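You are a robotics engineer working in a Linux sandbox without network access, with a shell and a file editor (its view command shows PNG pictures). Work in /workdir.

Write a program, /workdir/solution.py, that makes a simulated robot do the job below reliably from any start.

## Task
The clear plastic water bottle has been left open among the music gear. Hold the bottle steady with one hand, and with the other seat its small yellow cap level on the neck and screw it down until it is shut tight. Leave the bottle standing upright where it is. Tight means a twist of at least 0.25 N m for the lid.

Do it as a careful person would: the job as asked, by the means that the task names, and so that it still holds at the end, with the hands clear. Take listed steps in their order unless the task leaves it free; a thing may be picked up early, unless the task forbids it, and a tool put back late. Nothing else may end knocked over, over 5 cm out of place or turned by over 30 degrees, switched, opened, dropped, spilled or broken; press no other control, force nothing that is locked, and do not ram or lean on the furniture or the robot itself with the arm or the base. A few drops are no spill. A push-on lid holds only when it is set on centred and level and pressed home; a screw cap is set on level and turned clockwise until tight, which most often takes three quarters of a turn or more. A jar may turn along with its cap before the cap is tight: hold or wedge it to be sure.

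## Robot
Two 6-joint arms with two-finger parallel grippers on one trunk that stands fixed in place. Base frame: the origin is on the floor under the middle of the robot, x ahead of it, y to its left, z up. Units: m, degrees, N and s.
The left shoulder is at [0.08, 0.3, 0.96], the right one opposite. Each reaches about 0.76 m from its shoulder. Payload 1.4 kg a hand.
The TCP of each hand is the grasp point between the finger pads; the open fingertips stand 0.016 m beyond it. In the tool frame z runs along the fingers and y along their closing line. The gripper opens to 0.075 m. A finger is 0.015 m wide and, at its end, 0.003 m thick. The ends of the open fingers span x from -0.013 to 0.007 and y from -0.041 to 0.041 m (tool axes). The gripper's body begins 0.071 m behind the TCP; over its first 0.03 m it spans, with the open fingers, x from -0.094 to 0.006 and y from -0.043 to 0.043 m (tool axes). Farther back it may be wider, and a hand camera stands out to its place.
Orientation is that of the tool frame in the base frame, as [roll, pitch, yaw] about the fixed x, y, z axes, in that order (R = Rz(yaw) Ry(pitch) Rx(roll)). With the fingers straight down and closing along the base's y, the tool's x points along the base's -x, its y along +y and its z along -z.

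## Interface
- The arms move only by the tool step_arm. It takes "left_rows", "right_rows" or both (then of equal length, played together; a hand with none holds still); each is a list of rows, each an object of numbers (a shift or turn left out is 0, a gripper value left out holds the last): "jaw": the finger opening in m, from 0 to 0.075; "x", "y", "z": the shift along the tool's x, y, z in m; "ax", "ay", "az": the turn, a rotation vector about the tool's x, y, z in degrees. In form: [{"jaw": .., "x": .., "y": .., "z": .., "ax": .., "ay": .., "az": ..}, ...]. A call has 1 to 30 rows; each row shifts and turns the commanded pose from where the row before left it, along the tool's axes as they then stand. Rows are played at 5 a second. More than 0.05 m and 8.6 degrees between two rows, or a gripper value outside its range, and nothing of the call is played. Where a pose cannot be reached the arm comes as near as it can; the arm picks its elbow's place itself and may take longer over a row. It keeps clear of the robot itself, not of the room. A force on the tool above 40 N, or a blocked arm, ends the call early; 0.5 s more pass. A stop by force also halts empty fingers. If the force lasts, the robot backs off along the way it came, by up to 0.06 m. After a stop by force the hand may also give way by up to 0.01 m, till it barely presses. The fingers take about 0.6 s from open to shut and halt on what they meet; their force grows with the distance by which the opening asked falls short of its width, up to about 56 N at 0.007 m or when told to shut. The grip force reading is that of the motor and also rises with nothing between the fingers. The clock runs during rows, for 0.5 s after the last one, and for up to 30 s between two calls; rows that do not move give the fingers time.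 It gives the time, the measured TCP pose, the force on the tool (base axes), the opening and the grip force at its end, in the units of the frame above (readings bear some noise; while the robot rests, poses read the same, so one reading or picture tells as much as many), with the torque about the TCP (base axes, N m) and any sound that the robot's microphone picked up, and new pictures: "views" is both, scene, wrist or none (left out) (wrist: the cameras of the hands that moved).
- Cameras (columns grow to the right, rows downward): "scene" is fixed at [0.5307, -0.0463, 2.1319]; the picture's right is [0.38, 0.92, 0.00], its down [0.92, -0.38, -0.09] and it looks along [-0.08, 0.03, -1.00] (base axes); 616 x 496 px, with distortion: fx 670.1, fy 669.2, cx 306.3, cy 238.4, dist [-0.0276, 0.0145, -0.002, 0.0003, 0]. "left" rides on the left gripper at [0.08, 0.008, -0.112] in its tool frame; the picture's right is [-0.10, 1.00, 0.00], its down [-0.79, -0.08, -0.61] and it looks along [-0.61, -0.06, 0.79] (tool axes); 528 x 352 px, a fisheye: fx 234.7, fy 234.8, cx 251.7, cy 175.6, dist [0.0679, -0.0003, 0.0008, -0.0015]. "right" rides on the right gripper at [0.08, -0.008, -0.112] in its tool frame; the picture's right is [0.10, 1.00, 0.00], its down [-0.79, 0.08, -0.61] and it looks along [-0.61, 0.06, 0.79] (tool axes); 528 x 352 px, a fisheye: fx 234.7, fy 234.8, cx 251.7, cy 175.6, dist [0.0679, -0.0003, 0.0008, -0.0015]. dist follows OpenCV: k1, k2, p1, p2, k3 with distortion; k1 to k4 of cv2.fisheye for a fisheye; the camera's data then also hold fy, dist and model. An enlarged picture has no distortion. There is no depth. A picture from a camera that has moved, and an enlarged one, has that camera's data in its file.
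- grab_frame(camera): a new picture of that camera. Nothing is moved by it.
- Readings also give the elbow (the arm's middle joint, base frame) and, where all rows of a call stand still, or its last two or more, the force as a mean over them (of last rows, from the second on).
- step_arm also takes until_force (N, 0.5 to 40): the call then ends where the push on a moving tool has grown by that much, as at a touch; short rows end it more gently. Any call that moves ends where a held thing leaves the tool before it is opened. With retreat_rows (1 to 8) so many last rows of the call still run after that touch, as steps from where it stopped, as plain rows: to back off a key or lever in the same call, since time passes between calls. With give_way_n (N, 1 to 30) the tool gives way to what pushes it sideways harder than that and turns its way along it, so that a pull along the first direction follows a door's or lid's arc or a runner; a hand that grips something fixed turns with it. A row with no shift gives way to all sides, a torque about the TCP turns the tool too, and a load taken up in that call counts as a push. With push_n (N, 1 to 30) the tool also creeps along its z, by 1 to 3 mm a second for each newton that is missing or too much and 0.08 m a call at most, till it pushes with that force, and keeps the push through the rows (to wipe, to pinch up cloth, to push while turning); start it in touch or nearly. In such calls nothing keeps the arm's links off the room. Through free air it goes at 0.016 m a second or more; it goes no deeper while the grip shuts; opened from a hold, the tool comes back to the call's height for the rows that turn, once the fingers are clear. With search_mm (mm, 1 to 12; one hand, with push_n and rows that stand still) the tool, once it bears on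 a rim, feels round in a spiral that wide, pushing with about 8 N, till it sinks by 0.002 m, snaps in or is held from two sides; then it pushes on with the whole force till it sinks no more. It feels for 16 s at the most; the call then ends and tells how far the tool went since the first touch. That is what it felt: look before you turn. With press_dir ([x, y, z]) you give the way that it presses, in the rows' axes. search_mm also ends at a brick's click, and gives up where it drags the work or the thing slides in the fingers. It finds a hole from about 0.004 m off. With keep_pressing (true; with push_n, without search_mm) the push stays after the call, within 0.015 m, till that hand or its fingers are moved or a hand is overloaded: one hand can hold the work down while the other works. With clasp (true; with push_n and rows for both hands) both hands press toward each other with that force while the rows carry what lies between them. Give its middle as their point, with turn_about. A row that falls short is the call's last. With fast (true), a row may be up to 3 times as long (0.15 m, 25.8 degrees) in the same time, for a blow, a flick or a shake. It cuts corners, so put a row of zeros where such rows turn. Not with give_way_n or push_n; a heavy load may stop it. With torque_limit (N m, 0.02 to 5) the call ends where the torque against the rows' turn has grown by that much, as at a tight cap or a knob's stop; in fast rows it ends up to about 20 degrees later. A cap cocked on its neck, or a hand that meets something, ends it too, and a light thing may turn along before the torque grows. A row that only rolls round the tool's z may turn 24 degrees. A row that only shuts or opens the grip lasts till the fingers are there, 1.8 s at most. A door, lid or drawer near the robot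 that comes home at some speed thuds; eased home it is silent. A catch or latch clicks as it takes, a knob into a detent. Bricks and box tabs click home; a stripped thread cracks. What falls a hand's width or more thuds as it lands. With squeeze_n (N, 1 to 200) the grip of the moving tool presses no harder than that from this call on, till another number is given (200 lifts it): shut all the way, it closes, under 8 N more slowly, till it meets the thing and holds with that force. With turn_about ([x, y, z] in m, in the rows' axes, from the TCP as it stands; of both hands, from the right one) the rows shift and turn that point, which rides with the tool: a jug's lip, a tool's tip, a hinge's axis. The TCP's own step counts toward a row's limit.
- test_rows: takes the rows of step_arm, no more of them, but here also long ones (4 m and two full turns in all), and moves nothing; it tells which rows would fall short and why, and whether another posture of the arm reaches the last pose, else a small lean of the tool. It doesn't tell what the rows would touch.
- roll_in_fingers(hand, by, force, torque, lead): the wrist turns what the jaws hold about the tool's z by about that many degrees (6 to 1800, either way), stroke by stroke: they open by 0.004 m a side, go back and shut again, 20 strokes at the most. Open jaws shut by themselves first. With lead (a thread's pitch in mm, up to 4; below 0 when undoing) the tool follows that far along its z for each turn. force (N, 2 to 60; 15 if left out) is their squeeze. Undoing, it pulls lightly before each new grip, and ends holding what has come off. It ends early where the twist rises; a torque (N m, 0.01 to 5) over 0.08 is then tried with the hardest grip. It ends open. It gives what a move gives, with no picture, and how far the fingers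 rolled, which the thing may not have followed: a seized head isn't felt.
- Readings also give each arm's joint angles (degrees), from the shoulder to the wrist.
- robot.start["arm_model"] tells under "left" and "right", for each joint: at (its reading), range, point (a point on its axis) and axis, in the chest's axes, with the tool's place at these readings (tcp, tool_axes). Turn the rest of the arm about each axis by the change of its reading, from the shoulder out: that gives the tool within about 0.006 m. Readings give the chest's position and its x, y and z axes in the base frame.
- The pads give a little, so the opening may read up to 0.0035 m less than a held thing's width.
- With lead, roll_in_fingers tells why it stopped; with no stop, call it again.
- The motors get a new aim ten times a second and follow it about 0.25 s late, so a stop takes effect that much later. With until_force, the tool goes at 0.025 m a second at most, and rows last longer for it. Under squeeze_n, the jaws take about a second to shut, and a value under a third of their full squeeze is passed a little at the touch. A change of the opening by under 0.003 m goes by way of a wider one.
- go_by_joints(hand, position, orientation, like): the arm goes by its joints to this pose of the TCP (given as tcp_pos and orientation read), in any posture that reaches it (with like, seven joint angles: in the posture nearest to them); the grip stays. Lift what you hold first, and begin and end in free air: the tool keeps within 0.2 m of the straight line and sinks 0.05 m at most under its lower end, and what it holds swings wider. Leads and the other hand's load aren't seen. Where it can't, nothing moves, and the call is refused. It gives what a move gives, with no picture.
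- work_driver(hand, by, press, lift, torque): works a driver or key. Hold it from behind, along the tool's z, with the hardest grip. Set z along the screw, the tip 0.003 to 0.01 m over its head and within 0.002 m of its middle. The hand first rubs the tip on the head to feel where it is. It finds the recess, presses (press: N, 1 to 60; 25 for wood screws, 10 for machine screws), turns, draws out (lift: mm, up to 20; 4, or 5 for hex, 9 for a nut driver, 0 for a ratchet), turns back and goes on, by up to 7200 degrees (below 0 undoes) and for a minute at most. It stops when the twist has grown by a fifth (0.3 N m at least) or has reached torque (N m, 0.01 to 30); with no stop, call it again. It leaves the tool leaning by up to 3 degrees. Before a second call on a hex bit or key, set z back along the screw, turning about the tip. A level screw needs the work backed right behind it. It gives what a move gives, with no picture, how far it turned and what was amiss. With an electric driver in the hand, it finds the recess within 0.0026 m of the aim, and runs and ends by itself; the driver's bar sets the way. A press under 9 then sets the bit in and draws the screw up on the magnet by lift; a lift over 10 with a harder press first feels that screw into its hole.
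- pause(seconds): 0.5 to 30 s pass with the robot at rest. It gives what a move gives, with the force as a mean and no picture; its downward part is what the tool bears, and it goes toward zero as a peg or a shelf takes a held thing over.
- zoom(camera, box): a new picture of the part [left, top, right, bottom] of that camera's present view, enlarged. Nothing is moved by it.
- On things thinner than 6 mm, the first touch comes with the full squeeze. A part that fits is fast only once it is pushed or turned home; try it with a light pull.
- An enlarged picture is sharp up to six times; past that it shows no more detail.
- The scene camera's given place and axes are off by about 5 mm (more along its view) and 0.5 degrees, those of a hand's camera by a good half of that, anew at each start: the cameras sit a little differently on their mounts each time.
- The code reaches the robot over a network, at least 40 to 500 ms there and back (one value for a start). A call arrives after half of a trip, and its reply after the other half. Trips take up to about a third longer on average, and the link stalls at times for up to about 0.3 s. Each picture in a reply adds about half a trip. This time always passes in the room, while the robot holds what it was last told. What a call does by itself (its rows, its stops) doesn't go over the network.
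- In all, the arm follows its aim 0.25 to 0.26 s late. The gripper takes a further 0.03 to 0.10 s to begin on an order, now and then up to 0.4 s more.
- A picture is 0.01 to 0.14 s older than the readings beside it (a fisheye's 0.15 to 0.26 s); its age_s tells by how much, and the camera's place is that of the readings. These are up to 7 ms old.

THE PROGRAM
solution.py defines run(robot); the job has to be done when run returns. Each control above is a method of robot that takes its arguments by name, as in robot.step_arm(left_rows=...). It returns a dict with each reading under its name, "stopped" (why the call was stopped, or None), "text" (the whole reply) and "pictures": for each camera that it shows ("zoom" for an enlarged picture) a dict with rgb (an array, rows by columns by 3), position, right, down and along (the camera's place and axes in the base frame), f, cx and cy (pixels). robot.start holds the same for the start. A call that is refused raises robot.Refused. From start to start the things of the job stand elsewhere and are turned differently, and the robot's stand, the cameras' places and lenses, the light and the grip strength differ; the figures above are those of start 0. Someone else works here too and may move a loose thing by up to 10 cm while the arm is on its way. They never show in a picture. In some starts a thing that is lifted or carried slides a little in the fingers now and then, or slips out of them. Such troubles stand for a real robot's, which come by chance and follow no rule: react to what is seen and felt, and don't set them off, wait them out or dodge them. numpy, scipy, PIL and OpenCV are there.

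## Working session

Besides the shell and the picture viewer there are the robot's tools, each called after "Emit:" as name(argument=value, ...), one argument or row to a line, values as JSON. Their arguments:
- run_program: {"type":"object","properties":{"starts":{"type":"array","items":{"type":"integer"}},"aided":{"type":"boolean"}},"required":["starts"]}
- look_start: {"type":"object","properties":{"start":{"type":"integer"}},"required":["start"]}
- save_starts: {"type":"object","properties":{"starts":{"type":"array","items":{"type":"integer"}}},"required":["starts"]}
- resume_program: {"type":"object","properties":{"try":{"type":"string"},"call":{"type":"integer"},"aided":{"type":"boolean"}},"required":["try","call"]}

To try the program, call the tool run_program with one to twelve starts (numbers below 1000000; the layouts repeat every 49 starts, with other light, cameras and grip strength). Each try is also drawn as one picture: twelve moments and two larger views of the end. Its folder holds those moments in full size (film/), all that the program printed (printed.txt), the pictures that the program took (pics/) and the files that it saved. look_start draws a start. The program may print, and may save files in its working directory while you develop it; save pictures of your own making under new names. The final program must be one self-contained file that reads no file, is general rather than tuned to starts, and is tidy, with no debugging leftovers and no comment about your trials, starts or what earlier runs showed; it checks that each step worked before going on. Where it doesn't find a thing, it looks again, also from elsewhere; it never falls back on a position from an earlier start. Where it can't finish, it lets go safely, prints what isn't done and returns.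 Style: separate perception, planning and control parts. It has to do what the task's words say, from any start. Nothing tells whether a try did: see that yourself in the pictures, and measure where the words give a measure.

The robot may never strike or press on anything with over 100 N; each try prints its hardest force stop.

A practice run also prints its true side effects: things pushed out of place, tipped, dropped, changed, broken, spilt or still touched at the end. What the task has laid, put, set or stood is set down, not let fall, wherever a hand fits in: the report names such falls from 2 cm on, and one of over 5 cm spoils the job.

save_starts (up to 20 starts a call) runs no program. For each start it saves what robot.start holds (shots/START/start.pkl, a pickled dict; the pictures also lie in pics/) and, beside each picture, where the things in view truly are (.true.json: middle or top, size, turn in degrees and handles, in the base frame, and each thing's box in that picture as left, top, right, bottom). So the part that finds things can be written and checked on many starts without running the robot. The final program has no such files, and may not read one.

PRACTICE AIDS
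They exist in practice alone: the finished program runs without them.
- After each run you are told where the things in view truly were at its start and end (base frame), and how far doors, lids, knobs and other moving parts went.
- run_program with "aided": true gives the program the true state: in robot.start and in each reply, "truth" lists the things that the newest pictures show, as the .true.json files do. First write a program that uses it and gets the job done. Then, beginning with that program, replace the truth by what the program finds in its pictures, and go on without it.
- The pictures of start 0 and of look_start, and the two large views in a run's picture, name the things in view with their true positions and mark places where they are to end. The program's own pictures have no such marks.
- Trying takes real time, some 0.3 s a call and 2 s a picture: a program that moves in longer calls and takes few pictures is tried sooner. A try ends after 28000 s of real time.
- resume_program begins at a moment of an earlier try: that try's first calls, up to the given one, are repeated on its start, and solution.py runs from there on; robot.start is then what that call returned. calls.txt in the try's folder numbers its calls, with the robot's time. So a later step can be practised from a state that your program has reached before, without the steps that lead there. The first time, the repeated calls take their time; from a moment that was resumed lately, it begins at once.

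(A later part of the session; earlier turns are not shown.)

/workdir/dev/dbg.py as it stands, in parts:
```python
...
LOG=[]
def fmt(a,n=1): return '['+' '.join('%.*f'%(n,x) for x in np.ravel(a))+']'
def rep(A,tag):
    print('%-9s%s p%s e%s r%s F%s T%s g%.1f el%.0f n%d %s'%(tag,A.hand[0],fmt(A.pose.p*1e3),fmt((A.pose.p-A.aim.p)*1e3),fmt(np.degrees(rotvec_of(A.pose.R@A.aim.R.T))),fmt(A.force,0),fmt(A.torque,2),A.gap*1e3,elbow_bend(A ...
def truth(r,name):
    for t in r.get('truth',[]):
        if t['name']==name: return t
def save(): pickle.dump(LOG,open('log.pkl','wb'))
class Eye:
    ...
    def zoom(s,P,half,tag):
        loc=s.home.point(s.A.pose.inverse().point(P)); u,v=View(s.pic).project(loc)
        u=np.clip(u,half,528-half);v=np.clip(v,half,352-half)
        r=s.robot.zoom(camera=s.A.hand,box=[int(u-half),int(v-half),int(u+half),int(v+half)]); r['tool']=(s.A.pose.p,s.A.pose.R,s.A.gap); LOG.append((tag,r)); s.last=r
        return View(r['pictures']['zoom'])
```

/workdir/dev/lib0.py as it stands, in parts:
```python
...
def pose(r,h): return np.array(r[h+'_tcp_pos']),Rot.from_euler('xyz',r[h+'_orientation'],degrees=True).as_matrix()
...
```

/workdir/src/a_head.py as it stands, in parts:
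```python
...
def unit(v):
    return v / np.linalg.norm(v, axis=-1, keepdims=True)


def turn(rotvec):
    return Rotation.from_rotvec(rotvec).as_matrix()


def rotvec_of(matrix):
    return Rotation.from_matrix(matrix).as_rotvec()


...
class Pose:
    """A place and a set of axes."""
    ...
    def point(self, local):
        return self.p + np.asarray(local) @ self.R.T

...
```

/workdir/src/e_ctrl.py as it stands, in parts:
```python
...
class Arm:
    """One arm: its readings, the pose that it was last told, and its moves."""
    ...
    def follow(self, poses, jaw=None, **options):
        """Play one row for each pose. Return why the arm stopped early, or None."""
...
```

```bash
cd /workdir && cat src/c_kin.py src/e_ctrl.py dev/dbg.py dev/e7.py dev/build.sh dev/show.py
```

```text
# ---------------------------------------------------------------- planning: the arm's model

BASES = {"left": np.array([0.06, 0.3, 0.96]), "right": np.array([0.06, -0.3, 0.96])}
SHOULDER_OUT, UPPER_ARM, FOREARM, WRIST_LINK = 0.02, 0.264, 0.2523, 0.0739
WRIST_TO_TCP = np.array([0.044, 0.0, 0.1663])
# The joints, in degrees: swing, shoulder, elbow bend, wrist pitch, wrist yaw, roll.
JOINT_LOW = np.array([-140.0, -85.0, 0.0, -70.0, -85.0, -115.0])
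JOINT_HIGH = np.array([140.0, 115.0, 158.0, 99.0, 85.0, 115.0])


def arm_chain(hand, joints):
    """The places of the elbow and of the wrist's pitch joint, and the tool's pose."""
    swing, shoulder, elbow, pitch, yaw, roll = np.radians(joints)
    out = heading(joints[0])
    angles = np.cumsum([shoulder, elbow, pitch])
    links = np.array([UPPER_ARM, FOREARM, WRIST_LINK])[:, None] * (np.outer(np.sin(angles), out) + np.outer(np.cos(angles), UP))
    places = BASES[hand] + SHOULDER_OUT * out + np.cumsum(links, axis=0)
    R = turn(swing * UP) @ Rotation.from_euler("YXZ", [angles[2], yaw, roll]).as_matrix()
    return places[0], places[1], Pose(places[2] + R @ WRIST_TO_TCP, R)


def joints_for(hand, pose):
    """The joint angles for a tool pose, or None if it lies beyond the arm's length."""
    wrist = pose.p - pose.R @ WRIST_TO_TCP - BASES[hand]
    swing = np.arctan2(wrist[1], wrist[0])
    c, s = np.cos(swing), np.sin(swing)
    R = np.array([[c, s, 0], [-s, c, 0], [0, 0, 1]]) @ pose.R
    slope = np.arctan2(R[0, 2], R[2, 2]) % (2 * np.pi)
    out = np.hypot(*wrist[:2]) - SHOULDER_OUT - WRIST_LINK * np.sin(slope)
    up = wrist[2] - WRIST_LINK * np.cos(slope)
    cosine = (out ** 2 + up ** 2 - UPPER_ARM ** 2 - FOREARM ** 2) / (2 * UPPER_ARM * FOREARM)
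    if abs(cosine) > 1:
        return None
    elbow = np.arccos(cosine)
    shoulder = np.arctan2(out, up) - np.arctan2(FOREARM * np.sin(elbow), UPPER_ARM + FOREARM * cosine)
    return np.degrees([swing, shoulder, elbow, slope - shoulder - elbow, -np.arcsin(R[1, 2]), np.arctan2(R[1, 0], R[1, 1])])


def elbow_bend(hand, pose):
    """How far the elbow is bent at this pose, or -1 if the arm cannot take it."""
    joints = joints_for(hand, pose)
    if joints is None or np.any(joints < JOINT_LOW) or np.any(joints > JOINT_HIGH):
        return -1.0
    return joints[2]


# ---------------------------------------------------------------- control: one arm

JOINT_PLAY = np.array([0.17, 0.7, 0.3, 0.15, 0.15, 0.2])


class Trouble(Exception):
    """A step did not work."""


class Arm:
    """One arm: its readings, the pose that it was last told, and its moves."""

    def __init__(self, robot, hand):
        self.robot, self.hand = robot, hand
        self.read(robot.start)
        self.aim = self.pose

    def read(self, reply):
        R = Rotation.from_euler("xyz", reply[self.hand + "_orientation"], degrees=True).as_matrix()
        self.pose = Pose(np.array(reply[self.hand + "_tcp_pos"], float), R)
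        self.gap = reply[self.hand + "_finger_gap"]
        self.force = np.array(reply[self.hand + "_contact_force"], float)
        self.torque = np.array(reply[self.hand + "_torque"], float)
        self.reply = reply

    def follow(self, poses, jaw=None, **options):
        """Play one row for each pose. Return why the arm stopped early, or None."""
        for first in range(0, len(poses), 30):
            rows, last = [], self.aim
            for pose in poses[first:first + 30]:
                step = last.inverse() @ pose
                values = [*step.p, *np.degrees(rotvec_of(step.R))]
                rows.append(dict(zip(("x", "y", "z", "ax", "ay", "az"), map(float, values))))
                last = pose
            if jaw is not None:
                rows[0]["jaw"] = float(jaw)
            reply = self.robot.step_arm(**{self.hand + "_rows": rows}, **options)
            self.read(reply)
            self.aim = last
            if reply["stopped"]:
                self.aim = self.pose
                return reply["stopped"]
        return None

    def move(self, target, stride=0.02, swing=6.0, **options):
        distance, angle = self.aim.gap_to(target)
        count = max(1, int(np.ceil(max(distance / stride, angle / swing))))
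        return self.follow([self.aim.toward(target, (i + 1) / count) for i in range(count)], **options)

    def grip(self, jaw, squeeze=None):
        options = {} if squeeze is None else {"squeeze_n": squeeze}
        self.follow([self.aim], jaw=jaw, **options)

    def settle(self, target, across=0.001, height=0.002, angle=1.0, tries=14):
        """Bring the reading onto the target, leading each joint through the play that its friction gives it."""
        wanted = joints_for(self.hand, target)
        for i in range(tries):
            self.count=i
            miss = target.p - self.pose.p
            if np.hypot(*miss[:2]) < across and abs(miss[2]) < height and self.pose.gap_to(target)[1] < angle:
                return True
            now, told = joints_for(self.hand, self.pose), joints_for(self.hand, self.aim)
            if wanted is None or now is None or told is None:
                return False
            error = wanted - now
            way = np.sign(error)
            slack = np.maximum(0.8 * JOINT_PLAY - way * (told - now), 0) * (np.abs(error) > 0.25 * JOINT_PLAY)
            self.move(arm_chain(self.hand, told + 0.7 * error + way * slack)[2], stride=0.01)
        return False


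import pickle
np.set_printoptions(precision=1,suppress=True,linewidth=200)
LOG=[]
def fmt(a,n=1): return '['+' '.join('%.*f'%(n,x) for x in np.ravel(a))+']'
def rep(A,tag):
    print('%-9s%s p%s e%s r%s F%s T%s g%.1f el%.0f n%d %s'%(tag,A.hand[0],fmt(A.pose.p*1e3),fmt((A.pose.p-A.aim.p)*1e3),fmt(np.degrees(rotvec_of(A.pose.R@A.aim.R.T))),fmt(A.force,0),fmt(A.torque,2),A.gap*1e3,elbow_bend(A.hand,A.pose),getattr(A,'count',0),(A.reply['stopped'] or '')[:150]))
def truth(r,name):
    for t in r.get('truth',[]):
        if t['name']==name: return t
def save(): pickle.dump(LOG,open('log.pkl','wb'))
class Eye:
    def __init__(s,robot,A):
        s.robot=robot;s.A=A;s.pic=robot.start['pictures'][A.hand]; s.home=A.pose
    def zoom(s,P,half,tag):
        loc=s.home.point(s.A.pose.inverse().point(P)); u,v=View(s.pic).project(loc)
        u=np.clip(u,half,528-half);v=np.clip(v,half,352-half)
        r=s.robot.zoom(camera=s.A.hand,box=[int(u-half),int(v-half),int(u+half),int(v+half)]); r['tool']=(s.A.pose.p,s.A.pose.R,s.A.gap); LOG.append((tag,r)); s.last=r
        return View(r['pictures']['zoom'])
def run(robot):
  try: go(robot)
  finally: save()
def go(robot):
    st=robot.start; LOG.append(('start',st))
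    B=np.array(truth(st,'water bottle')['centre']); C=np.array(truth(st,'lid')['centre']); B[2]=C[2]=0.75
    R=Arm(robot,'right'); L=Arm(robot,'left'); ER=Eye(robot,R); EL=Eye(robot,L)
    print(joints_for('right',R.pose), st['right_joint angles'])
    R.move(R.aim.moved(.05*UP)); L.move(L.aim.moved(.05*UP))
    az=azimuth_of(C-BASES['right']); h=heading(az); lean=50
    R.move(Pose(C+.12*UP-.08*h,tool_axes(az,lean)),jaw=0.055)
    R.move(Pose(C+.06*UP-.009*h,tool_axes(az,lean)))
    cap=fit_outline(ER.zoom(C+.015*UP,44,'cap'),cap_outline,upright(C+.01*UP),.006,.02,.012,6); print('cap',cap.support,fmt((cap.pose.p-C)*1e3))
    def grasp(cap,az,lean,clear):
        Rt=cap.R@tool_axes(az,lean); return Pose(cap.point(clear*UP)-Rt@[0.007,0,0.016],Rt)
    G=grasp(upright(cap.pose.p,cap.pose.axis),az,lean,.004)
    R.move(G.moved(.01*UP)); R.settle(G.moved(.01*UP),.002,.004); rep(R,'pre')
    R.move(R.aim.moved(-.01*UP),stride=.004); R.settle(G,.0015,.0015); rep(R,'at')
    R.grip(0,25); rep(R,'shut')
    held=R.pose.inverse()@cap.pose
    R.move(R.aim.moved(.04*UP-.01*h),stride=.01); R.move(Pose(np.array([.55,-.2,1.0]),R.aim.R))
    azl=azimuth_of(B-BASES['left'])-15; hl=heading(azl)
    L.move(Pose(B+.2*UP-.11*hl,tool_axes(azl,78))); L.move(Pose(B+.125*UP-.08*hl,tool_axes(azl,78)))
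    bot=upright(B)
    for i in range(2):
        f=fit_outline(EL.zoom(bot.point(.12*UP),130,'bottle'),bottle_outline,bot,.11,.03 if i==0 else .008,.02 if i==0 else .006,6); bot=upright(f.pose.p,f.pose.axis); print('bot',f.support,fmt((bot.p-B)*1e3),fmt(np.degrees(bot.axis[:2])))
        H=bot@Pose(.098*UP+.002*hl,tool_axes(azl,80)); P=H.moved(-(0.065 if i==0 else .045)*hl)
        L.move(P); L.settle(P,.0015,.003); rep(L,'prehold')
    L.move(L.aim.moved(.045*hl),stride=.008); L.settle(H,.0015,.003); rep(L,'hold')
    L.grip(0,30); rep(L,'shut')
    EL.zoom(bot.point(.14*UP),130,'held'); print(truth(EL.last,'water bottle'))
    azb=azimuth_of(B-BASES['right'])+25; hb=heading(azb)
    R.move(Pose(B+.275*UP-.07*hb,tool_axes(azb,lean))); R.move(Pose(B+.255*UP-.009*hb,tool_axes(azb,lean)))
    neck=upright(B+.01*UP)
    def see(tag,wide=False):
        nonlocal neck,held
        v=ER.zoom((neck.point(.2*UP)+R.pose.point(held.p)+.01*UP)/2,58 if wide else 44,tag)
        n=fit_outline(v,ring_outline,neck,.2,.018 if wide else .006,.012 if wide else .006,6 if wide else 3); neck=upright(n.pose.p,n.pose.axis)
        c=fit_outline(v,held_cap_outline,R.pose@held,.006,.006,.006,5); cp=upright(c.pose.p,c.pose.axis); held=R.pose.inverse()@cp
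        rel=neck.inverse()@cp; t=truth(ER.last,'lid'); b=truth(ER.last,'water bottle')
        print('  ',tag,'sup %.2f %.2f'%(n.support,c.support),'rel',fmt(rel.p*1e3),'tilt',fmt(np.degrees(rel.axis[:2])),'neck',fmt(neck.point(.2*UP)*1e3),fmt(np.degrees(neck.axis[:2])),'held',fmt(held.p*1e3),'| true',t and (t['centre'],t['yaw'],t['tilt']),b and (b['centre'],b['yaw'],b['tilt']))
        return cp
    def onto(cp,z):
        T=turn_between(cp.axis,neck.axis); Rt=T@R.pose.R
        return Pose(neck.point(z*UP)-Rt@held.p,Rt)
    cp=see('over',True)
    for z in (.222,.217):
        T=onto(cp,z); R.move(Pose(R.aim.p+T.p-R.pose.p,T.R),stride=.005); R.settle(T,.0008,.002); rep(R,'z%.3f'%z); cp=see('z%.3f'%z)
    for i in range(5):
        R.move(R.aim.moved(-.005*UP),stride=.0025); rep(R,'down'); cp=see('down%d'%i)
    for k in range(5):
        c=neck.point(.21*UP); a0=R.aim
        def arcp(a0,deg):
            T=turn(np.radians(deg)*neck.axis); d=a0.p-R.pose.p
            return Pose(c+T@(R.pose.p-c)+d,T@a0.R)
        R.follow([arcp(a0,-d) for d in np.arange(4,53,4)],torque_limit=0.35); rep(R,'turn'); cp=see('turn%d'%k)
        R.aim.p; R.move(R.aim.moved((R.pose.p-R.aim.p)[2]*UP)); R.grip(.048); 
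        G=grasp(cp,azb,lean,.005); a0=R.aim
        R.follow([arcp(a0,d) for d in np.arange(6.5,53,6.5)]); held=R.pose.inverse()@cp; cp=see('back%d'%k)
        G=grasp(upright(cp.p,neck.axis),azb,lean,.005); R.settle(G,.001,.0015); rep(R,'regrip')
        R.grip(0,25); held=R.pose.inverse()@cp; R.move(R.aim.moved(-.008*UP))
#!/bin/bash
cd /workdir; cat src/[a-e]*.py dev/dbg.py dev/$1 > solution.py
import sys,pickle,numpy as np,cv2
# usage: show.py out ncols scale run:tag ...
out=sys.argv[1]; n=int(sys.argv[2]); sc=float(sys.argv[3]); ims=[]; cache={}
for a in sys.argv[4:]:
    run,tags=a.split(':')
    if run not in cache: cache[run]=pickle.load(open(f'runs/{run}/log.pkl','rb'))
    for tag in tags.split(','):
      for t,r in cache[run]:
        if t==tag and r.get('pictures'):
            for k,p in r['pictures'].items():
                im=cv2.resize(p['rgb'][...,::-1],None,fx=sc,fy=sc,interpolation=cv2.INTER_AREA)
                if k!='scene' and not tag.startswith('scene'): im=im[::-1,::-1]
                im=np.ascontiguousarray(im); cv2.putText(im,run[4:]+' '+tag,(5,18),0,0.5,(0,255,0),1); ims.append(im)
H=max(i.shape[0] for i in ims);W=max(i.shape[1] for i in ims)
ims=[cv2.copyMakeBorder(i,0,H-i.shape[0],0,W-i.shape[1],0) for i in ims]
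while len(ims)%n: ims.append(np.zeros_like(ims[0]))
cv2.imwrite(out,np.vstack([np.hstack(ims[i:i+n]) for i in range(0,len(ims),n)]))
```

```bash
cd /workdir && cat runs/011_start1/printed.txt | cut -c1-260; tail -15 runs/011_start1/calls.txt | cut -c1-250; ls runs/011_start1; cat shots/1/pics/*scene*.true.json | head -c 3000
```

```text
[-0.3 26.8 79.5 73.5  0.4 -0.3] [-0.3, 26.8, 0.0, 93.2, 59.7, 90.4, -0.3]
cap 0.8977830410003662 [4.4 6.0 9.5]
pre      r p[647.7 -11.8 790.6] e[0.8 -1.7 5.6] r[-0.3 -0.0 0.1] F[-8 -4 2] T[-0.10 -0.02 -0.02] g55.0 el48 n1 
at       r p[647.9 -12.3 778.7] e[1.2 -1.3 4.8] r[0.2 -0.4 -0.2] F[-4 -2 0] T[0.01 -0.03 -0.01] g55.0 el49 n3 
shut     r p[647.5 -11.4 778.6] e[0.8 -0.4 4.7] r[0.3 -0.4 -0.1] F[-5 -2 1] T[-0.03 -0.05 0.05] g30.4 el49 n3 
bot 0.8260846138000488 [-6.6 1.7 -16.6] [3.5 0.3]
prehold  l p[436.7 136.3 829.4] e[-1.4 2.5 -0.6] r[0.3 0.1 -0.1] F[-1 1 3] T[0.04 0.03 -0.04] g74.9 el139 n1 
bot 0.8097761869430542 [-7.5 3.2 -18.5] [4.3 0.0]
prehold  l p[453.6 124.4 828.7] e[-1.2 2.8 0.1] r[0.1 -0.0 0.1] F[-2 2 -2] T[-0.05 -0.14 -0.03] g74.9 el134 n2 
hold     l p[488.0 93.8 829.9] e[-0.2 1.3 3.4] r[-0.1 -0.8 -0.2] F[-2 1 3] T[0.00 -0.05 -0.03] g74.9 el124 n1 
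shut     l p[488.0 94.2 828.6] e[-0.2 1.7 2.1] r[-0.0 -0.5 -0.1] F[-2 1 3] T[0.08 0.01 0.05] g60.8 el124 n1 
{'name': 'water bottle', 'centre': [0.486, 0.093, 0.857], 'size': [0.064, 0.064, 0.213], 'yaw': 112.0, 'tilt': 0, 'foot_top_z': [0.75, 0.963]}
   over sup 0.97 0.98 rel [-0.9 -8.9 227.8] tilt [-1.0 1.9] neck [489.0 100.4 960.4] [0.5 -1.8] held [10.6 -4.0 17.4] | true ([0.486, 0.083, 0.984], -3.0, 2) ([0.486, 0.093, 0.857], 112.0, 0)
z0.222   r p[482.6 94.6 1001.5] e[-0.1 -1.9 3.5] r[-0.1 -0.4 0.1] F[-6 -6 -2] T[0.00 -0.08 0.05] g30.4 el47 n3 
   z0.222 sup 0.96 0.98 rel [-0.5 0.4 222.1] tilt [0.4 0.2] neck [488.9 100.1 960.3] [0.4 -1.8] held [10.5 -4.1 17.3] | true ([0.486, 0.092, 0.978], -3.0, 2) ([0.486, 0.093, 0.857], 112.0, 0)
z0.217   r p[483.1 93.8 997.2] e[-0.1 0.6 -9.2] r[-0.8 1.1 -0.1] F[4 3 1] T[0.01 0.01 0.00] g30.4 el49 n4 
   z0.217 sup 0.93 0.98 rel [-0.8 0.2 216.7] tilt [0.3 0.3] neck [489.7 99.4 961.0] [0.2 -2.0] held [11.0 -3.9 17.5] | true ([0.486, 0.092, 0.973], -3.0, 1) ([0.486, 0.092, 0.857], 112.0, 0)
down     r p[483.3 93.9 994.9] e[0.1 0.7 -6.5] r[-0.6 0.8 -0.1] F[4 3 2] T[-0.05 0.02 -0.02] g30.4 el50 n4 
   down0 sup 0.96 0.96 rel [-0.3 0.7 214.7] tilt [0.1 0.1] neck [490.0 99.3 961.0] [0.0 -2.1] held [10.5 -4.3 17.6] | true ([0.486, 0.092, 0.971], -3.0, 1) ([0.486, 0.092, 0.857], 112.0, 0)
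down     r p[483.8 94.0 990.7] e[0.6 0.8 -5.7] r[-0.6 0.8 -0.2] F[4 2 1] T[-0.06 0.09 -0.01] g30.4 el51 n4 
   down1 sup 0.96 0.98 rel [-0.1 0.5 210.8] tilt [-0.2 0.0] neck [490.2 99.3 960.8] [0.2 -2.0] held [10.5 -4.2 17.5] | true ([0.486, 0.093, 0.967], -3.0, 1) ([0.486, 0.092, 0.857], 112.0, 0)
down     r p[484.4 93.9 987.3] e[1.2 0.7 -4.1] r[-0.7 0.6 -0.2] F[6 4 2] T[-0.10 0.04 -0.01] g30.4 el52 n4 
   down2 sup 0.95 0.99 rel [0.2 1.0 206.7] tilt [-0.8 -0.3] neck [490.3 98.5 961.2] [0.4 -2.1] held [10.8 -4.0 17.6] | true ([0.487, 0.092, 0.963], -3.0, 0) ([0.486, 0.092, 0.857], 112.0, 0)
down     r p[484.4 94.0 987.0] e[1.2 0.8 0.6] r[-0.4 0.4 -0.1] F[5 4 3] T[-0.15 0.15 -0.01] g30.4 el52 n4 
   down3 sup 0.92 0.98 rel [0.3 1.1 206.7] tilt [-1.0 -0.2] neck [490.4 98.5 960.8] [0.4 -2.1] held [11.0 -4.2 17.6] | true ([0.487, 0.093, 0.963], -3.0, 0) ([0.486, 0.093, 0.857], 112.0, 0)
down     r p[484.8 93.9 987.2] e[1.6 0.7 5.8] r[0.1 -0.1 -0.2] F[9 6 5] T[-0.15 0.25 -0.01] g30.4 el54 n4 
   down4 sup 0.91 0.99 rel [0.4 1.4 206.6] tilt [-0.9 -0.1] neck [490.6 98.6 961.1] [0.2 -2.1] held [10.9 -3.8 17.9] | true ([0.487, 0.093, 0.963], -3.0, 0) ([0.486, 0.093, 0.857], 112.0, 0)
turn     r p[482.2 98.4 985.5] e[-0.3 -0.9 3.9] r[0.3 0.2 0.2] F[-0 -2 -0] T[0.17 0.02 0.11] g30.4 el51 n4 
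   turn0 sup 0.91 0.90 rel [0.2 -0.1 206.3] tilt [0.2 -0.5] neck [489.5 98.5 960.1] [-0.5 -1.4] held [10.5 -2.9 17.4] | true ([0.487, 0.094, 0.963], -55.0, 1) ([0.487, 0.093, 0.857], 112.0, 0)
   back0 sup 0.94 0.91 rel [0.3 1.1 206.0] tilt [-0.6 -0.2] neck [491.1 98.1 959.8] [0.5 -1.6] held [14.3 -5.7 19.8] | true ([0.487, 0.093, 0.963], -55.0, 0) ([0.487, 0.093, 0.857], 112.0, 0)
regrip   r p[488.3 91.8 987.2] e[-1.9 1.7 4.8] r[0.3 -0.6 0.1] F[-6 -4 -2] T[0.04 -0.04 -0.03] g48.4 el49 n2 
turn     r p[486.0 97.7 986.1] e[-2.4 2.8 11.6] r[1.1 -0.6 0.9] F[-8 -9 0] T[0.08 -0.12 0.16] g30.4 el49 n2 
   turn1 sup 0.92 0.98 rel [0.5 0.1 205.7] tilt [-0.2 -1.1] neck [492.9 97.6 959.0] [1.0 -0.9] held [11.8 -3.4 19.1] | true ([0.49, 0.094, 0.962], -106.0, 1) ([0.488, 0.093, 0.857], 112.0, 1)
   back1 sup 0.89 0.99 rel [0.2 1.0 205.5] tilt [-0.5 -0.4] neck [493.0 98.8 960.3] [1.1 -1.9] held [14.6 -2.9 22.7] | true ([0.489, 0.094, 0.962], -107.0, 1) ([0.488, 0.093, 0.857], 112.0, 1)
regrip   r p[490.2 91.1 985.5] e[-2.3 1.2 -6.7] r[-0.8 0.7 0.3] F[-3 -1 -3] T[-0.01 -0.02 -0.03] g48.4 el47 n3 
turn     r p[486.0 97.9 984.6] e[-4.0 2.5 0.2] r[0.6 1.1 0.6] F[4 3 0] T[0.15 0.07 0.09] g30.4 el46 n3 
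   turn2 sup 0.90 0.96 rel [0.2 -0.0 205.2] tilt [-0.1 -0.8] neck [492.5 98.2 959.9] [0.4 -1.4] held [10.5 -2.7 17.5] | true ([0.49, 0.094, 0.962], -158.0, 1) ([0.488, 0.093, 0.857], 112.0, 1)
   back2 sup 0.92 0.99 rel [0.4 1.6 204.7] tilt [-0.9 -0.2] neck [493.9 98.1 960.4] [1.2 -2.0] held [14.3 -1.7 20.5] | true ([0.49, 0.094, 0.962], -159.0, 1) ([0.488, 0.093, 0.857], 112.0, 1)
regrip   r p[492.2 91.1 984.2] e[-1.6 2.1 5.1] r[0.0 -0.5 0.0] F[-11 -6 -4] T[0.01 -0.08 -0.07] g48.4 el47 n3 
turn     r p[489.5 97.4 983.3] e[-3.4 3.7 12.0] r[0.9 -0.8 1.1] F[-7 -7 -0] T[0.12 -0.03 0.10] g30.4 el48 n3 
   turn3 sup 0.87 0.98 rel [1.0 0.3 204.3] tilt [0.2 -0.6] neck [495.8 97.2 959.4] [0.8 -1.2] held [10.3 -3.3 17.9] | true ([0.492, 0.095, 0.961], 150.0, 2) ([0.489, 0.094, 0.857], 113.0, 2)
   back3 sup 0.93 0.99 rel [0.3 1.3 204.2] tilt [-0.8 0.1] neck [494.0 97.0 960.4] [1.5 -1.8] held [13.8 2.0 18.1] | true ([0.49, 0.093, 0.961], 150.0, 1) ([0.487, 0.092, 0.857], 112.0, 1)
regrip   r p[492.6 90.3 984.4] e[-0.0 3.1 -8.1] r[-0.9 0.4 0.3] F[6 4 1] T[-0.05 0.06 0.00] g48.4 el47 n3 
turn     r p[484.2 96.9 982.6] e[-6.2 3.8 -2.1] r[0.2 1.0 2.3] F[-7 -9 1] T[0.38 0.00 0.45] g30.4 el48 n3 
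   turn4 sup 0.83 0.90 rel [0.7 0.2 203.8] tilt [0.3 -0.3] neck [491.5 96.6 959.6] [-0.1 -1.1] held [9.4 -3.4 18.2] | true ([0.489, 0.093, 0.961], 100.0, 1) ([0.487, 0.091, 0.857], 112.0, 1)
   back4 sup 0.90 0.95 rel [0.4 1.4 203.4] tilt [-1.1 -0.6] neck [492.9 97.0 960.5] [1.0 -1.6] held [12.6 1.8 18.8] | true ([0.489, 0.093, 0.961], 100.0, 1) ([0.487, 0.091, 0.857], 112.0, 1)
regrip   r p[491.1 91.4 984.2] e[-1.2 2.4 5.5] r[0.1 -0.6 -0.1] F[2 0 2] T[-0.04 0.06 0.01] g48.4 el48 n8 
96 115.8 s zoom
97 116.8 s step_arm
98 117.8 s step_arm
99 120.0 s step_arm
100 120.1 s zoom
101 121.2 s step_arm
102 122.0 s step_arm
103 122.8 s step_arm
104 123.6 s step_arm
105 124.4 s step_arm
106 125.4 s step_arm
107 126.2 s step_arm
108 127.0 s step_arm
109 128.8 s step_arm
110 129.6 s step_arm
calls.txt
film
film.png
log.pkl
pics
printed.txt
solution.py
{"time_s": 0.0, "things": [{"name": "water bottle", "centre": [0.486, 0.093, 0.856], "size": [0.064, 0.064, 0.213], "yaw": 111.0, "tilt": 0, "foot_top_z": [0.75, 0.963], "box": [314, 286, 362, 334]}, {"name": "tape play key", "centre": [0.501, 0.354, 0.793], "handles": [[0.501, 0.354, 0.796]], "moves": "slides", "axis": [0.0, 0.0, -1.0], "now": -0.0, "shut_open": [0.0, 0.002], "box": [488, 373, 501, 394]}, {"name": "tape rewind key", "centre": [0.524, 0.332, 0.793], "handles": [[0.524, 0.332, 0.796]], "moves": "slides", "axis": [0.0, 0.0, -1.0], "now": -0.0, "shut_open": [0.0, 0.002], "box": [469, 382, 491, 405]}, {"name": "tape stop key", "centre": [0.547, 0.309, 0.793], "handles": [[0.547, 0.309, 0.796]], "moves": "slides", "axis": [0.0, 0.0, -1.0], "now": -0.0, "shut_open": [0.0, 0.002], "box": [448, 391, 472, 414]}, {"name": "tape recorder lid", "centre": [0.57, 0.401, 0.807], "handles": [[0.54, 0.371, 0.807]], "moves": "turns", "axis":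 [-0.71, 0.71, 0.0], "pivot": [0.607, 0.437, 0.808], "now": -0.0, "shut_open": [0.0, 100.0], "box": [467, 411, 572, 495]}, {"name": "cassette", "centre": [0.389, 0.474, 0.756], "size": [0.1, 0.064, 0.012], "yaw": -37.0, "tilt": 0, "foot_top_z": [0.75, 0.762], "box": [569, 334, 628, 376]}, {"name": "tape recorder", "centre": [0.587, 0.417, 0.778], "size": [0.148, 0.258, 0.056], "yaw": -45.0, "tilt": 0, "foot_top_z": [0.75, 0.806], "box": [432, 365, 598, 500]}, {"name": "cassette", "centre": [0.456, 0.541, 0.756], "size": [0.1, 0.064, 0.012], "yaw": -46.0, "tilt": 0, "foot_top_z": [0.75, 0.762], "box": [579, 369, 628, 431]}, {"name": "velvet record brush", "centre": [0.665, 0.198, 0.763], "size": [0.1, 0.03, 0.027], "yaw": -35.0, "tilt": 0, "foot_top_z": [0.75, 0.777], "box": [326, 421, 391, 477]}, {"name": "sponge", "centre": [0.265, 0.576, 0.766], "corners": [[0.319, 0.57, 0.753], [0.25, 0.628, 0.753], [0.212, 0.582, 0.767], [0.28, 0.525, 0.779]], "top_z": 0.782}, {"name": "marker pen", "centre": [0.696, 0.336, 0.759], "size": [0.135, 0.02, 0.018], "yaw": 40.0, "tilt": 0, "foot_top_z": [0.75, 0.768], "box": [417, 455, 444, 500]}, {"name": "cassette", "centre": [0.523, 0.608, 0.756], "size": [0.1, 0.064, 0.012], "yaw": -55.0, "tilt": 0, "foot_top_z": [0.75, 0.762], "box": [608, 438, 628, 486]}, {"name": "rechargeable battery", "centre": [0.304, 0.645, 0.757], "size": [0.05, 0.015, 0.015], "yaw": -5.0, "tilt": 15, "foot_top_z": [0.748, 0.766]}, {"name": "top desk drawers desk drawer", "centre": [0.46, 0.22, 0.504], "handles": [[0.313, 0.072, 0.517]], "moves": "slides", "axis": [-0.71, -0.71, 0.0], "now": 0.0, "shut_open": [0.0, 0.385]}, {"name": "lid", "centre": [0.651, -0.014, 0.756], "size": [0.032, 0.032, 0.013], "yaw": -45.0, "tilt": 0, "foot_top_z": [0.75, 0.763], "box":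 [219, 376, 241, 398]}, {"name": "rechargeable battery", "centre": [0.324, 0.691, 0.757], "size": [0.05, 0.015, 0.015], "yaw": -35.0, "tilt": 15, "foot_top_z": [0.748, 0.766]}]}
```

```bash
cd /workdir && cat > dev/e8.py <<'EOF'
def run(robot):
  try: go(robot)
  finally: save()
def go(robot):
    st=robot.start
    R=Arm(robot,'right'); L=Arm(robot,'left')
    held=np.array([.0105,-.003,.018]); ax=unit(np.array([.01,-.028,1]))
    def tr(tag):
        r=robot.zoom(camera='right',box=[200,120,330,250]); LOG.append((tag,r))
        t=truth(r,'lid'); b=truth(r,'water bottle'); print('    true',t and (t['centre'],t['yaw'],t['tilt']),b and (b['centre'],b['yaw'],b['tilt']),'L',fmt(r['left_torque'],2),fmt(r['left_contact_force'],0),r.get('sound'))
    rep(R,'start'); tr('s')
    c=R.pose.point(held); a0=R.aim; p0=R.pose
    for d in np.arange(4,53,4):
        T=turn(np.radians(-d)*ax)
        R.follow([Pose(c+T@(a0.p-c),T@a0.R)]); rep(R,'t%d'%d); print('   turned',fmt(np.degrees(rotvec_of(R.pose.R@p0.R.T)))); tr('t%d'%d)
    print(R.reply['text'])
EOF
dev/build.sh e8.py
```

```text
(no output)
```

Emit:
resume_program(
  try="011_start1",
  call=110,
  aided=true,
)

```text
start 1: the program crashed; ended at 130 s after 1 calls; force stops 0; side effects: water is still touched; water/cap is still touched; picture: runs/012_start1/film.png
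truly, at the start (base frame, m): water bottle middle [0.486, 0.093, 0.856], turned 111.0 degrees; tape play key middle [0.501, 0.354, 0.793], slid to -0.0 (shut 0.0, open 0.002); tape rewind key middle [0.524, 0.332, 0.793], slid to -0.0 (shut 0.0, open 0.002); tape stop key middle [0.547, 0.309, 0.793], slid to -0.0 (shut 0.0, open 0.002); tape recorder lid middle [0.57, 0.401, 0.807], turned to -0.0 degrees (shut 0.0, open 100.0); cassette middle [0.389, 0.474, 0.756], turned -37.0 degrees; tape recorder middle [0.587, 0.417, 0.778], turned -45.0 degrees; cassette middle [0.456, 0.541, 0.756], turned -46.0 degrees; velvet record brush middle [0.665, 0.198, 0.763], turned -35.0 degrees; sponge middle [0.265, 0.576, 0.766]; marker pen middle [0.696, 0.336, 0.759], turned 40.0 degrees; cassette middle [0.523, 0.608, 0.756], turned -55.0 degrees; rechargeable battery middle [0.304, 0.645, 0.757], turned -5.0 degrees; top desk drawers desk drawer middle [0.46, 0.22, 0.504], slid to 0.0 (shut 0.0, open 0.385); lid middle [0.651, -0.014, 0.756], turned -45.0 degrees; rechargeable battery middle [0.324, 0.691, 0.757], turned -35.0 degrees
truly, at the end (base frame, m): water bottle middle [0.488, 0.092, 0.857], turned 112.0 degrees; lid middle [0.49, 0.094, 0.961], turned 100.0 degrees; velvet record brush middle [0.665, 0.198, 0.763], turned -35.0 degrees; tape stop key middle [0.547, 0.309, 0.793], slid to -0.0 (shut 0.0, open 0.002); tape rewind key middle [0.524, 0.332, 0.793], slid to -0.0 (shut 0.0, open 0.002); tape play key middle [0.501, 0.354, 0.793], slid to -0.0 (shut 0.0, open 0.002); tape record key middle [0.479, 0.377, 0.793], slid to -0.0 (shut 0.0, open 0.002); tape recorder lid middle [0.57, 0.401, 0.807], turned to -0.0 degrees (shut 0.0, open 100.0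); marker pen middle [0.696, 0.336, 0.759], turned 40.0 degrees; tape recorder middle [0.587, 0.417, 0.778], turned -45.0 degrees; speed switch middle [0.853, 0.012, 0.806], slid to 0.0 (shut 0.0, open 0.03); cassette middle [0.389, 0.474, 0.756], turned -37.0 degrees; platter middle [0.904, 0.126, 0.807], turned to -0.0 degrees (shut 0.0, open 360.0); record player middle [0.926, 0.092, 0.804], turned -45.0 degrees
truly, parts that move: tape play key slides from 0 (shut) to 2 (open) mm: -0 at the start, -0 to -0 on the way, -0 at the end; tape rewind key slides from 0 (shut) to 2 (open) mm: -0 at the start, -0 to -0 on the way, -0 at the end; tape stop key slides from 0 (shut) to 2 (open) mm: -0 at the start, -0 to -0 on the way, -0 at the end; tape recorder lid turns from 0 (shut) to 100 (open) degrees: -0 at the start, -0 to -0 on the way, -0 at the end; top desk drawers desk drawer slides from 0 (shut) to 385 (open) mm: 0 at the start, 0 to 0 on the way, 0 at the end; record player volume knob turns from -140 (shut) to 140 (open) degrees: -140 at the start, -140 to -140 on the way, -140 at the end; platter turns from 0 (shut) to 360 (open) degrees: -0 at the start, -0 to -0 on the way, -0 at the end; tape record key slides from 0 (shut) to 2 (open) mm: -0 at the start, -0 to -0 on the way, -0 at the end
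start    r p[488.3 95.5 982.1] e[0.0 0.0 0.0] r[0.0 0.0 0.0] F[-0 -1 4] T[-0.09 0.09 -0.01] g30.4 el50 n0 
Traceback (most recent call last):
  File "solution.py", line 471, in run
    try: go(robot)
         ~~^^^^^^^
  File "solution.py", line 480, in go
    rep(R,'start'); tr('s')
                    ~~^^^^^
  File "solution.py", line 479, in tr
    t=truth(r,'lid'); b=truth(r,'water bottle'); print('    true',t and (t['centre'],t['yaw'],t['tilt']),b and (b['centre'],b['yaw'],b['tilt']),'L',fmt(r['left_torque'],2),fmt(r['left_contact_force'],0),r.get('sound'))
                                                                                                                                                        ~^^^^^^^^^^^^^^^
KeyError: 'left_torque'
```

```bash
cd /workdir && sed -i "s/,'L',fmt(r\['left_torque'\],2),fmt(r\['left_contact_force'\],0),r.get('sound'))/,'L',fmt(R.reply['left_torque'],2),fmt(R.reply['left_contact_force'],0),[k for k in R.reply if 'sound' in k or 'hear' in k])/" dev/e8.py && dev/build.sh e8.py
```

```text
(no output)
```

Emit:
resume_program(
  try="011_start1",
  call=110,
  aided=true,
)

```text
start 1: the program ran to its end; ended at 144 s after 27 calls; force stops 0; side effects: water is still touched; picture: runs/013_start1/film.png
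truly, at the start (base frame, m): water bottle middle [0.486, 0.093, 0.856], turned 111.0 degrees; tape play key middle [0.501, 0.354, 0.793], slid to -0.0 (shut 0.0, open 0.002); tape rewind key middle [0.524, 0.332, 0.793], slid to -0.0 (shut 0.0, open 0.002); tape stop key middle [0.547, 0.309, 0.793], slid to -0.0 (shut 0.0, open 0.002); tape recorder lid middle [0.57, 0.401, 0.807], turned to -0.0 degrees (shut 0.0, open 100.0); cassette middle [0.389, 0.474, 0.756], turned -37.0 degrees; tape recorder middle [0.587, 0.417, 0.778], turned -45.0 degrees; cassette middle [0.456, 0.541, 0.756], turned -46.0 degrees; velvet record brush middle [0.665, 0.198, 0.763], turned -35.0 degrees; sponge middle [0.265, 0.576, 0.766]; marker pen middle [0.696, 0.336, 0.759], turned 40.0 degrees; cassette middle [0.523, 0.608, 0.756], turned -55.0 degrees; rechargeable battery middle [0.304, 0.645, 0.757], turned -5.0 degrees; top desk drawers desk drawer middle [0.46, 0.22, 0.504], slid to 0.0 (shut 0.0, open 0.385); lid middle [0.651, -0.014, 0.756], turned -45.0 degrees; rechargeable battery middle [0.324, 0.691, 0.757], turned -35.0 degrees
truly, at the end (base frame, m): water bottle middle [0.486, 0.091, 0.857], turned 111.0 degrees; lid middle [0.487, 0.091, 0.96], turned 86.0 degrees; velvet record brush middle [0.665, 0.198, 0.763], turned -35.0 degrees; tape stop key middle [0.547, 0.309, 0.793], slid to -0.0 (shut 0.0, open 0.002); tape rewind key middle [0.524, 0.332, 0.793], slid to -0.0 (shut 0.0, open 0.002); tape play key middle [0.501, 0.354, 0.793], slid to -0.0 (shut 0.0, open 0.002); tape record key middle [0.479, 0.377, 0.793], slid to -0.0 (shut 0.0, open 0.002); tape recorder lid middle [0.57, 0.401, 0.807], turned to -0.0 degrees (shut 0.0, open 100.0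); marker pen middle [0.696, 0.336, 0.759], turned 40.0 degrees; tape recorder middle [0.587, 0.417, 0.778], turned -45.0 degrees; speed switch middle [0.853, 0.012, 0.806], slid to 0.0 (shut 0.0, open 0.03); cassette middle [0.389, 0.474, 0.756], turned -37.0 degrees; platter middle [0.904, 0.126, 0.807], turned to -0.0 degrees (shut 0.0, open 360.0); record player middle [0.926, 0.092, 0.804], turned -45.0 degrees
truly, parts that move: tape play key slides from 0 (shut) to 2 (open) mm: -0 at the start, -0 to -0 on the way, -0 at the end; tape rewind key slides from 0 (shut) to 2 (open) mm: -0 at the start, -0 to -0 on the way, -0 at the end; tape stop key slides from 0 (shut) to 2 (open) mm: -0 at the start, -0 to -0 on the way, -0 at the end; tape recorder lid turns from 0 (shut) to 100 (open) degrees: -0 at the start, -0 to -0 on the way, -0 at the end; top desk drawers desk drawer slides from 0 (shut) to 385 (open) mm: 0 at the start, 0 to 0 on the way, 0 at the end; tape record key slides from 0 (shut) to 2 (open) mm: -0 at the start, -0 to -0 on the way, -0 at the end; speed switch slides from 0 (shut) to 30 (open) mm: 0 at the start, 0 to 0 on the way, 0 at the end; platter turns from 0 (shut) to 360 (open) degrees: -0 at the start, -0 to -0 on the way, -0 at the end
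0, 1) L [-0.19 0.23 -0.35] [0 1 2] []
t32      r p[488.1 98.7 982.0] e[2.1 -0.4 -0.2] r[-0.5 -1.1 2.1] F[-1 -2 1] T[0.07 -0.09 0.60] g30.0 el58 n0 
   turned [-0.5 -0.4 -29.9]
    true ([0.489, 0.093, 0.96], 87.0, 1) ([0.487, 0.092, 0.857], 111.0, 1) L [-0.13 0.10 -0.43] [0 1 1] []
t36      r p[487.4 97.9 981.6] e[1.6 -1.8 -0.6] r[-0.7 -1.2 2.2] F[-6 -9 -1] T[0.14 -0.07 0.66] g30.0 el58 n0 
   turned [-0.7 -0.4 -33.7]
    true ([0.487, 0.092, 0.96], 86.0, 1) ([0.486, 0.091, 0.857], 111.0, 1) L [-0.25 -0.04 -0.48] [-0 2 2] []
t40      r p[488.7 98.2 981.7] e[3.0 -2.0 -0.6] r[-0.1 -1.0 1.4] F[-6 -7 0] T[0.07 -0.11 0.46] g29.6 el57 n0 
   turned [-0.2 0.1 -38.6]
    true ([0.487, 0.091, 0.96], 86.0, 1) ([0.486, 0.091, 0.857], 111.0, 1) L [-0.04 0.06 -0.33] [1 2 1] []
t44      r p[489.0 98.9 981.2] e[3.3 -1.8 -1.1] r[-0.4 -0.9 1.4] F[-8 -10 0] T[0.09 -0.07 0.59] g29.6 el55 n0 
   turned [-0.5 0.2 -42.6]
    true ([0.487, 0.091, 0.96], 86.0, 1) ([0.486, 0.091, 0.857], 111.0, 1) L [-0.07 0.02 -0.33] [0 1 2] []
t48      r p[490.2 98.8 981.6] e[4.6 -2.5 -0.7] r[-0.1 -0.7 0.2] F[-4 -7 1] T[0.15 -0.04 0.35] g28.5 el52 n0 
   turned [-0.3 0.7 -47.8]
    true ([0.487, 0.091, 0.96], 86.0, 1) ([0.486, 0.091, 0.857], 111.0, 0) L [-0.03 0.02 -0.25] [-0 2 2] []
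t52      r p[495.4 99.8 986.8] e[0.0 0.0 0.0] r[0.0 0.0 0.0] F[-3 -2 -1] T[0.08 -0.09 0.00] g7.4 el49 n0 stopped in row 1 (right hand): the held thing left the tool; the commanded pose is now the measured one
   turned [1.1 0.1 -53.0]
    true ([0.487, 0.091, 0.96], 86.0, 0) ([0.486, 0.091, 0.857], 111.0, 0) L [-0.05 -0.05 -0.04] [-0 0 -1] []
clock: 143.8
left_tcp_pos: [0.4877, 0.0918, 0.829]
left_orientation: [-168.5, 76.7, 149.4]
left_contact_force: [-0.4, 0.3, -0.7]
left_torque: [-0.05, -0.05, -0.04]
left_finger_gap: 0.0608
left_finger_force: 25.6
left_joint angles: [18.2, 38.3, 0.0, 137.4, -71.5, 66.4, -3.1]
left_elbow: [0.2341, 0.2429, 1.1671]
right_tcp_pos: [0.4954, 0.0998, 0.9868]
right_orientation: [175.2, 52.8, -167.9]
right_contact_force: [-2.8, -2.5, -1.4]
right_torque: [0.08, -0.09, 0.0]
right_finger_gap: 0.0074
right_finger_force: 0.0
right_joint angles: [47.4, 39.3, 0.0, 63.1, 28.6, 112.9, 22.3]
right_elbow: [0.1871, -0.162, 1.1643]
right joints allow a turn about the tool's z of: [90.0, -80.0]
chest position: [-0.0002, -0.0001, 0.9599]
chest axes: [[1.0, 0.0, 0.0], [0.0, 1.0, 0.0], [0.0, 0.0, 1.0]]
stopped in row 1 (right hand): the held thing left the tool; the commanded pose is now the measured one
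```

```bash
cd /workdir && cat runs/013_start1/printed.txt | cut -c1-200 | head -42; python dev/show.py dev/t.png 4 0.6 013_start1:s,t4,t12,t20,t28,t36,t44,t48
```

```text
start    r p[488.3 95.5 982.1] e[0.0 0.0 0.0] r[0.0 0.0 0.0] F[-0 -1 4] T[-0.09 0.09 -0.01] g30.4 el50 n0 
    true ([0.49, 0.094, 0.961], 100.0, 2) ([0.488, 0.092, 0.857], 112.0, 2) L [-0.06 0.30 -0.10] [-0 1 2] []
t4       r p[487.6 95.7 982.8] e[-0.3 -0.2 0.7] r[0.3 -0.4 1.6] F[6 3 6] T[-0.12 0.13 0.46] g30.4 el52 n0 
   turned [0.3 -0.3 -2.4]
    true ([0.49, 0.094, 0.961], 98.0, 2) ([0.488, 0.092, 0.857], 112.0, 2) L [-0.19 0.12 -0.22] [0 1 2] []
t8       r p[487.1 96.0 983.0] e[-0.4 -0.3 0.9] r[0.2 -0.5 2.0] F[8 4 5] T[-0.10 0.17 0.53] g30.4 el54 n0 
   turned [0.2 -0.3 -6.0]
    true ([0.49, 0.094, 0.961], 95.0, 1) ([0.488, 0.092, 0.857], 112.0, 2) L [-0.19 0.03 -0.28] [-0 1 0] []
t12      r p[487.0 96.2 982.7] e[-0.2 -0.5 0.6] r[0.4 -0.7 2.0] F[3 2 5] T[-0.09 0.17 0.50] g30.4 el56 n0 
   turned [0.3 -0.3 -10.0]
    true ([0.49, 0.094, 0.961], 91.0, 1) ([0.488, 0.092, 0.857], 112.0, 2) L [-0.15 0.20 -0.32] [1 2 2] []
t16      r p[487.0 96.8 982.6] e[0.1 -0.4 0.4] r[0.1 -0.5 2.4] F[3 1 4] T[-0.08 0.10 0.55] g30.4 el57 n0 
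   turned [-0.0 -0.1 -13.6]
    true ([0.49, 0.094, 0.96], 89.0, 2) ([0.488, 0.092, 0.857], 112.0, 2) L [-0.23 0.22 -0.38] [1 1 2] []
t20      r p[487.7 97.2 982.4] e[1.1 -0.4 0.2] r[-0.1 -0.9 2.1] F[4 2 5] T[-0.07 0.14 0.48] g30.4 el58 n0 
   turned [-0.2 -0.3 -17.9]
    true ([0.49, 0.094, 0.96], 88.0, 2) ([0.488, 0.092, 0.857], 112.0, 2) L [-0.12 0.25 -0.24] [0 0 1] []
t24      r p[488.3 98.0 982.4] e[2.0 -0.1 0.2] r[-0.5 -0.8 1.7] F[-0 -2 3] T[0.00 0.03 0.46] g30.4 el58 n0 
   turned [-0.5 -0.2 -22.3]
    true ([0.49, 0.094, 0.96], 87.0, 1) ([0.488, 0.092, 0.857], 112.0, 1) L [-0.16 0.24 -0.26] [1 1 1] []
t28      r p[488.7 98.5 982.6] e[2.6 -0.1 0.4] r[-0.3 -1.2 1.7] F[5 2 5] T[-0.08 0.10 0.51] g30.4 el58 n0 
   turned [-0.3 -0.4 -26.3]
    true ([0.489, 0.093, 0.96], 87.0, 1) ([0.487, 0.092, 0.857], 112.0, 1) L [-0.19 0.23 -0.35] [0 1 2] []
t32      r p[488.1 98.7 982.0] e[2.1 -0.4 -0.2] r[-0.5 -1.1 2.1] F[-1 -2 1] T[0.07 -0.09 0.60] g30.0 el58 n0 
   turned [-0.5 -0.4 -29.9]
    true ([0.489, 0.093, 0.96], 87.0, 1) ([0.487, 0.092, 0.857], 111.0, 1) L [-0.13 0.10 -0.43] [0 1 1] []
t36      r p[487.4 97.9 981.6] e[1.6 -1.8 -0.6] r[-0.7 -1.2 2.2] F[-6 -9 -1] T[0.14 -0.07 0.66] g30.0 el58 n0 
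   turned [-0.7 -0.4 -33.7]
    true ([0.487, 0.092, 0.96], 86.0, 1) ([0.486, 0.091, 0.857], 111.0, 1) L [-0.25 -0.04 -0.48] [-0 2 2] []
t40      r p[488.7 98.2 981.7] e[3.0 -2.0 -0.6] r[-0.1 -1.0 1.4] F[-6 -7 0] T[0.07 -0.11 0.46] g29.6 el57 n0 
   turned [-0.2 0.1 -38.6]
    true ([0.487, 0.091, 0.96], 86.0, 1) ([0.486, 0.091, 0.857], 111.0, 1) L [-0.04 0.06 -0.33] [1 2 1] []
t44      r p[489.0 98.9 981.2] e[3.3 -1.8 -1.1] r[-0.4 -0.9 1.4] F[-8 -10 0] T[0.09 -0.07 0.59] g29.6 el55 n0 
   turned [-0.5 0.2 -42.6]
    true ([0.487, 0.091, 0.96], 86.0, 1) ([0.486, 0.091, 0.857], 111.0, 1) L [-0.07 0.02 -0.33] [0 1 2] []
t48      r p[490.2 98.8 981.6] e[4.6 -2.5 -0.7] r[-0.1 -0.7 0.2] F[-4 -7 1] T[0.15 -0.04 0.35] g28.5 el52 n0 
   turned [-0.3 0.7 -47.8]
    true ([0.487, 0.091, 0.96], 86.0, 1) ([0.486, 0.091, 0.857], 111.0, 0) L [-0.03 0.02 -0.25] [-0 2 2] []
t52      r p[495.4 99.8 986.8] e[0.0 0.0 0.0] r[0.0 0.0 0.0] F[-3 -2 -1] T[0.08 -0.09 0.00] g7.4 el49 n0 stopped in row 1 (right hand): the held thing left the tool; the commanded pose is now the meas
   turned [1.1 0.1 -53.0]
    true ([0.487, 0.091, 0.96], 86.0, 0) ([0.486, 0.091, 0.857], 111.0, 0) L [-0.05 -0.05 -0.04] [-0 0 -1] []
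clock: 143.8
```

View /workdir/dev/t.png

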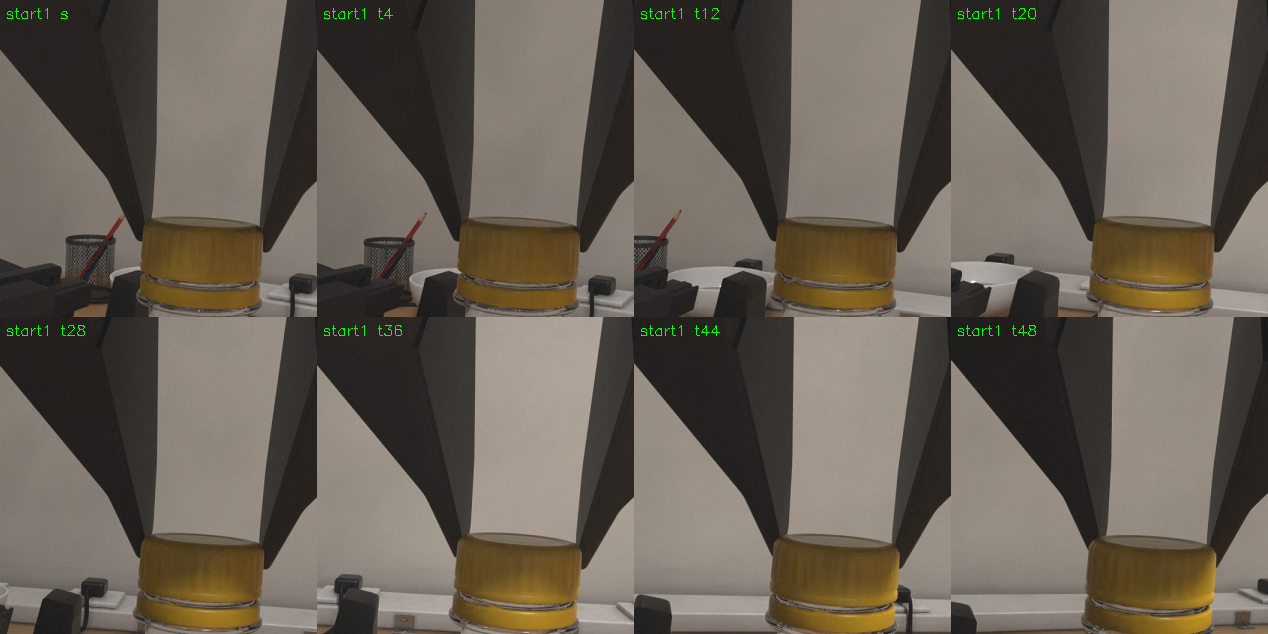

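```bash
cd /workdir && cat > /tmp/m.py <<'EOF'
import pickle,cv2,numpy as np
ims=[]
for s in range(0,15):
    st=pickle.load(open(f'shots/{s}/start.pkl','rb'))
    for h in ('left','right'):
        ims.append(cv2.resize(st['pictures'][h]['rgb'][::-1,::-1,::-1],None,fx=.5,fy=.5,interpolation=cv2.INTER_AREA))
cv2.imwrite('dev/t.png',np.vstack([np.hstack(ims[i:i+6]) for i in range(0,30,6)]))
print({k:v for k,v in st['pictures']['left'].items() if k!='rgb'})
EOF
python /tmp/m.py
```

```text
{'position': array([0.3175, 0.3103, 0.9953]), 'right': array([0.0968, 0.9952, 0.0086]), 'down': array([ 0.7822, -0.0814,  0.6176]), 'along': array([ 0.6154, -0.0531, -0.7864]), 'f': 234.7, 'cx': 251.7, 'cy': 175.6, 'fy': 234.8, 'dist': array([ 0.0679, -0.0003,  0.0008, -0.0015]), 'model': 'fisheye', 'age_s': 0.224}
```

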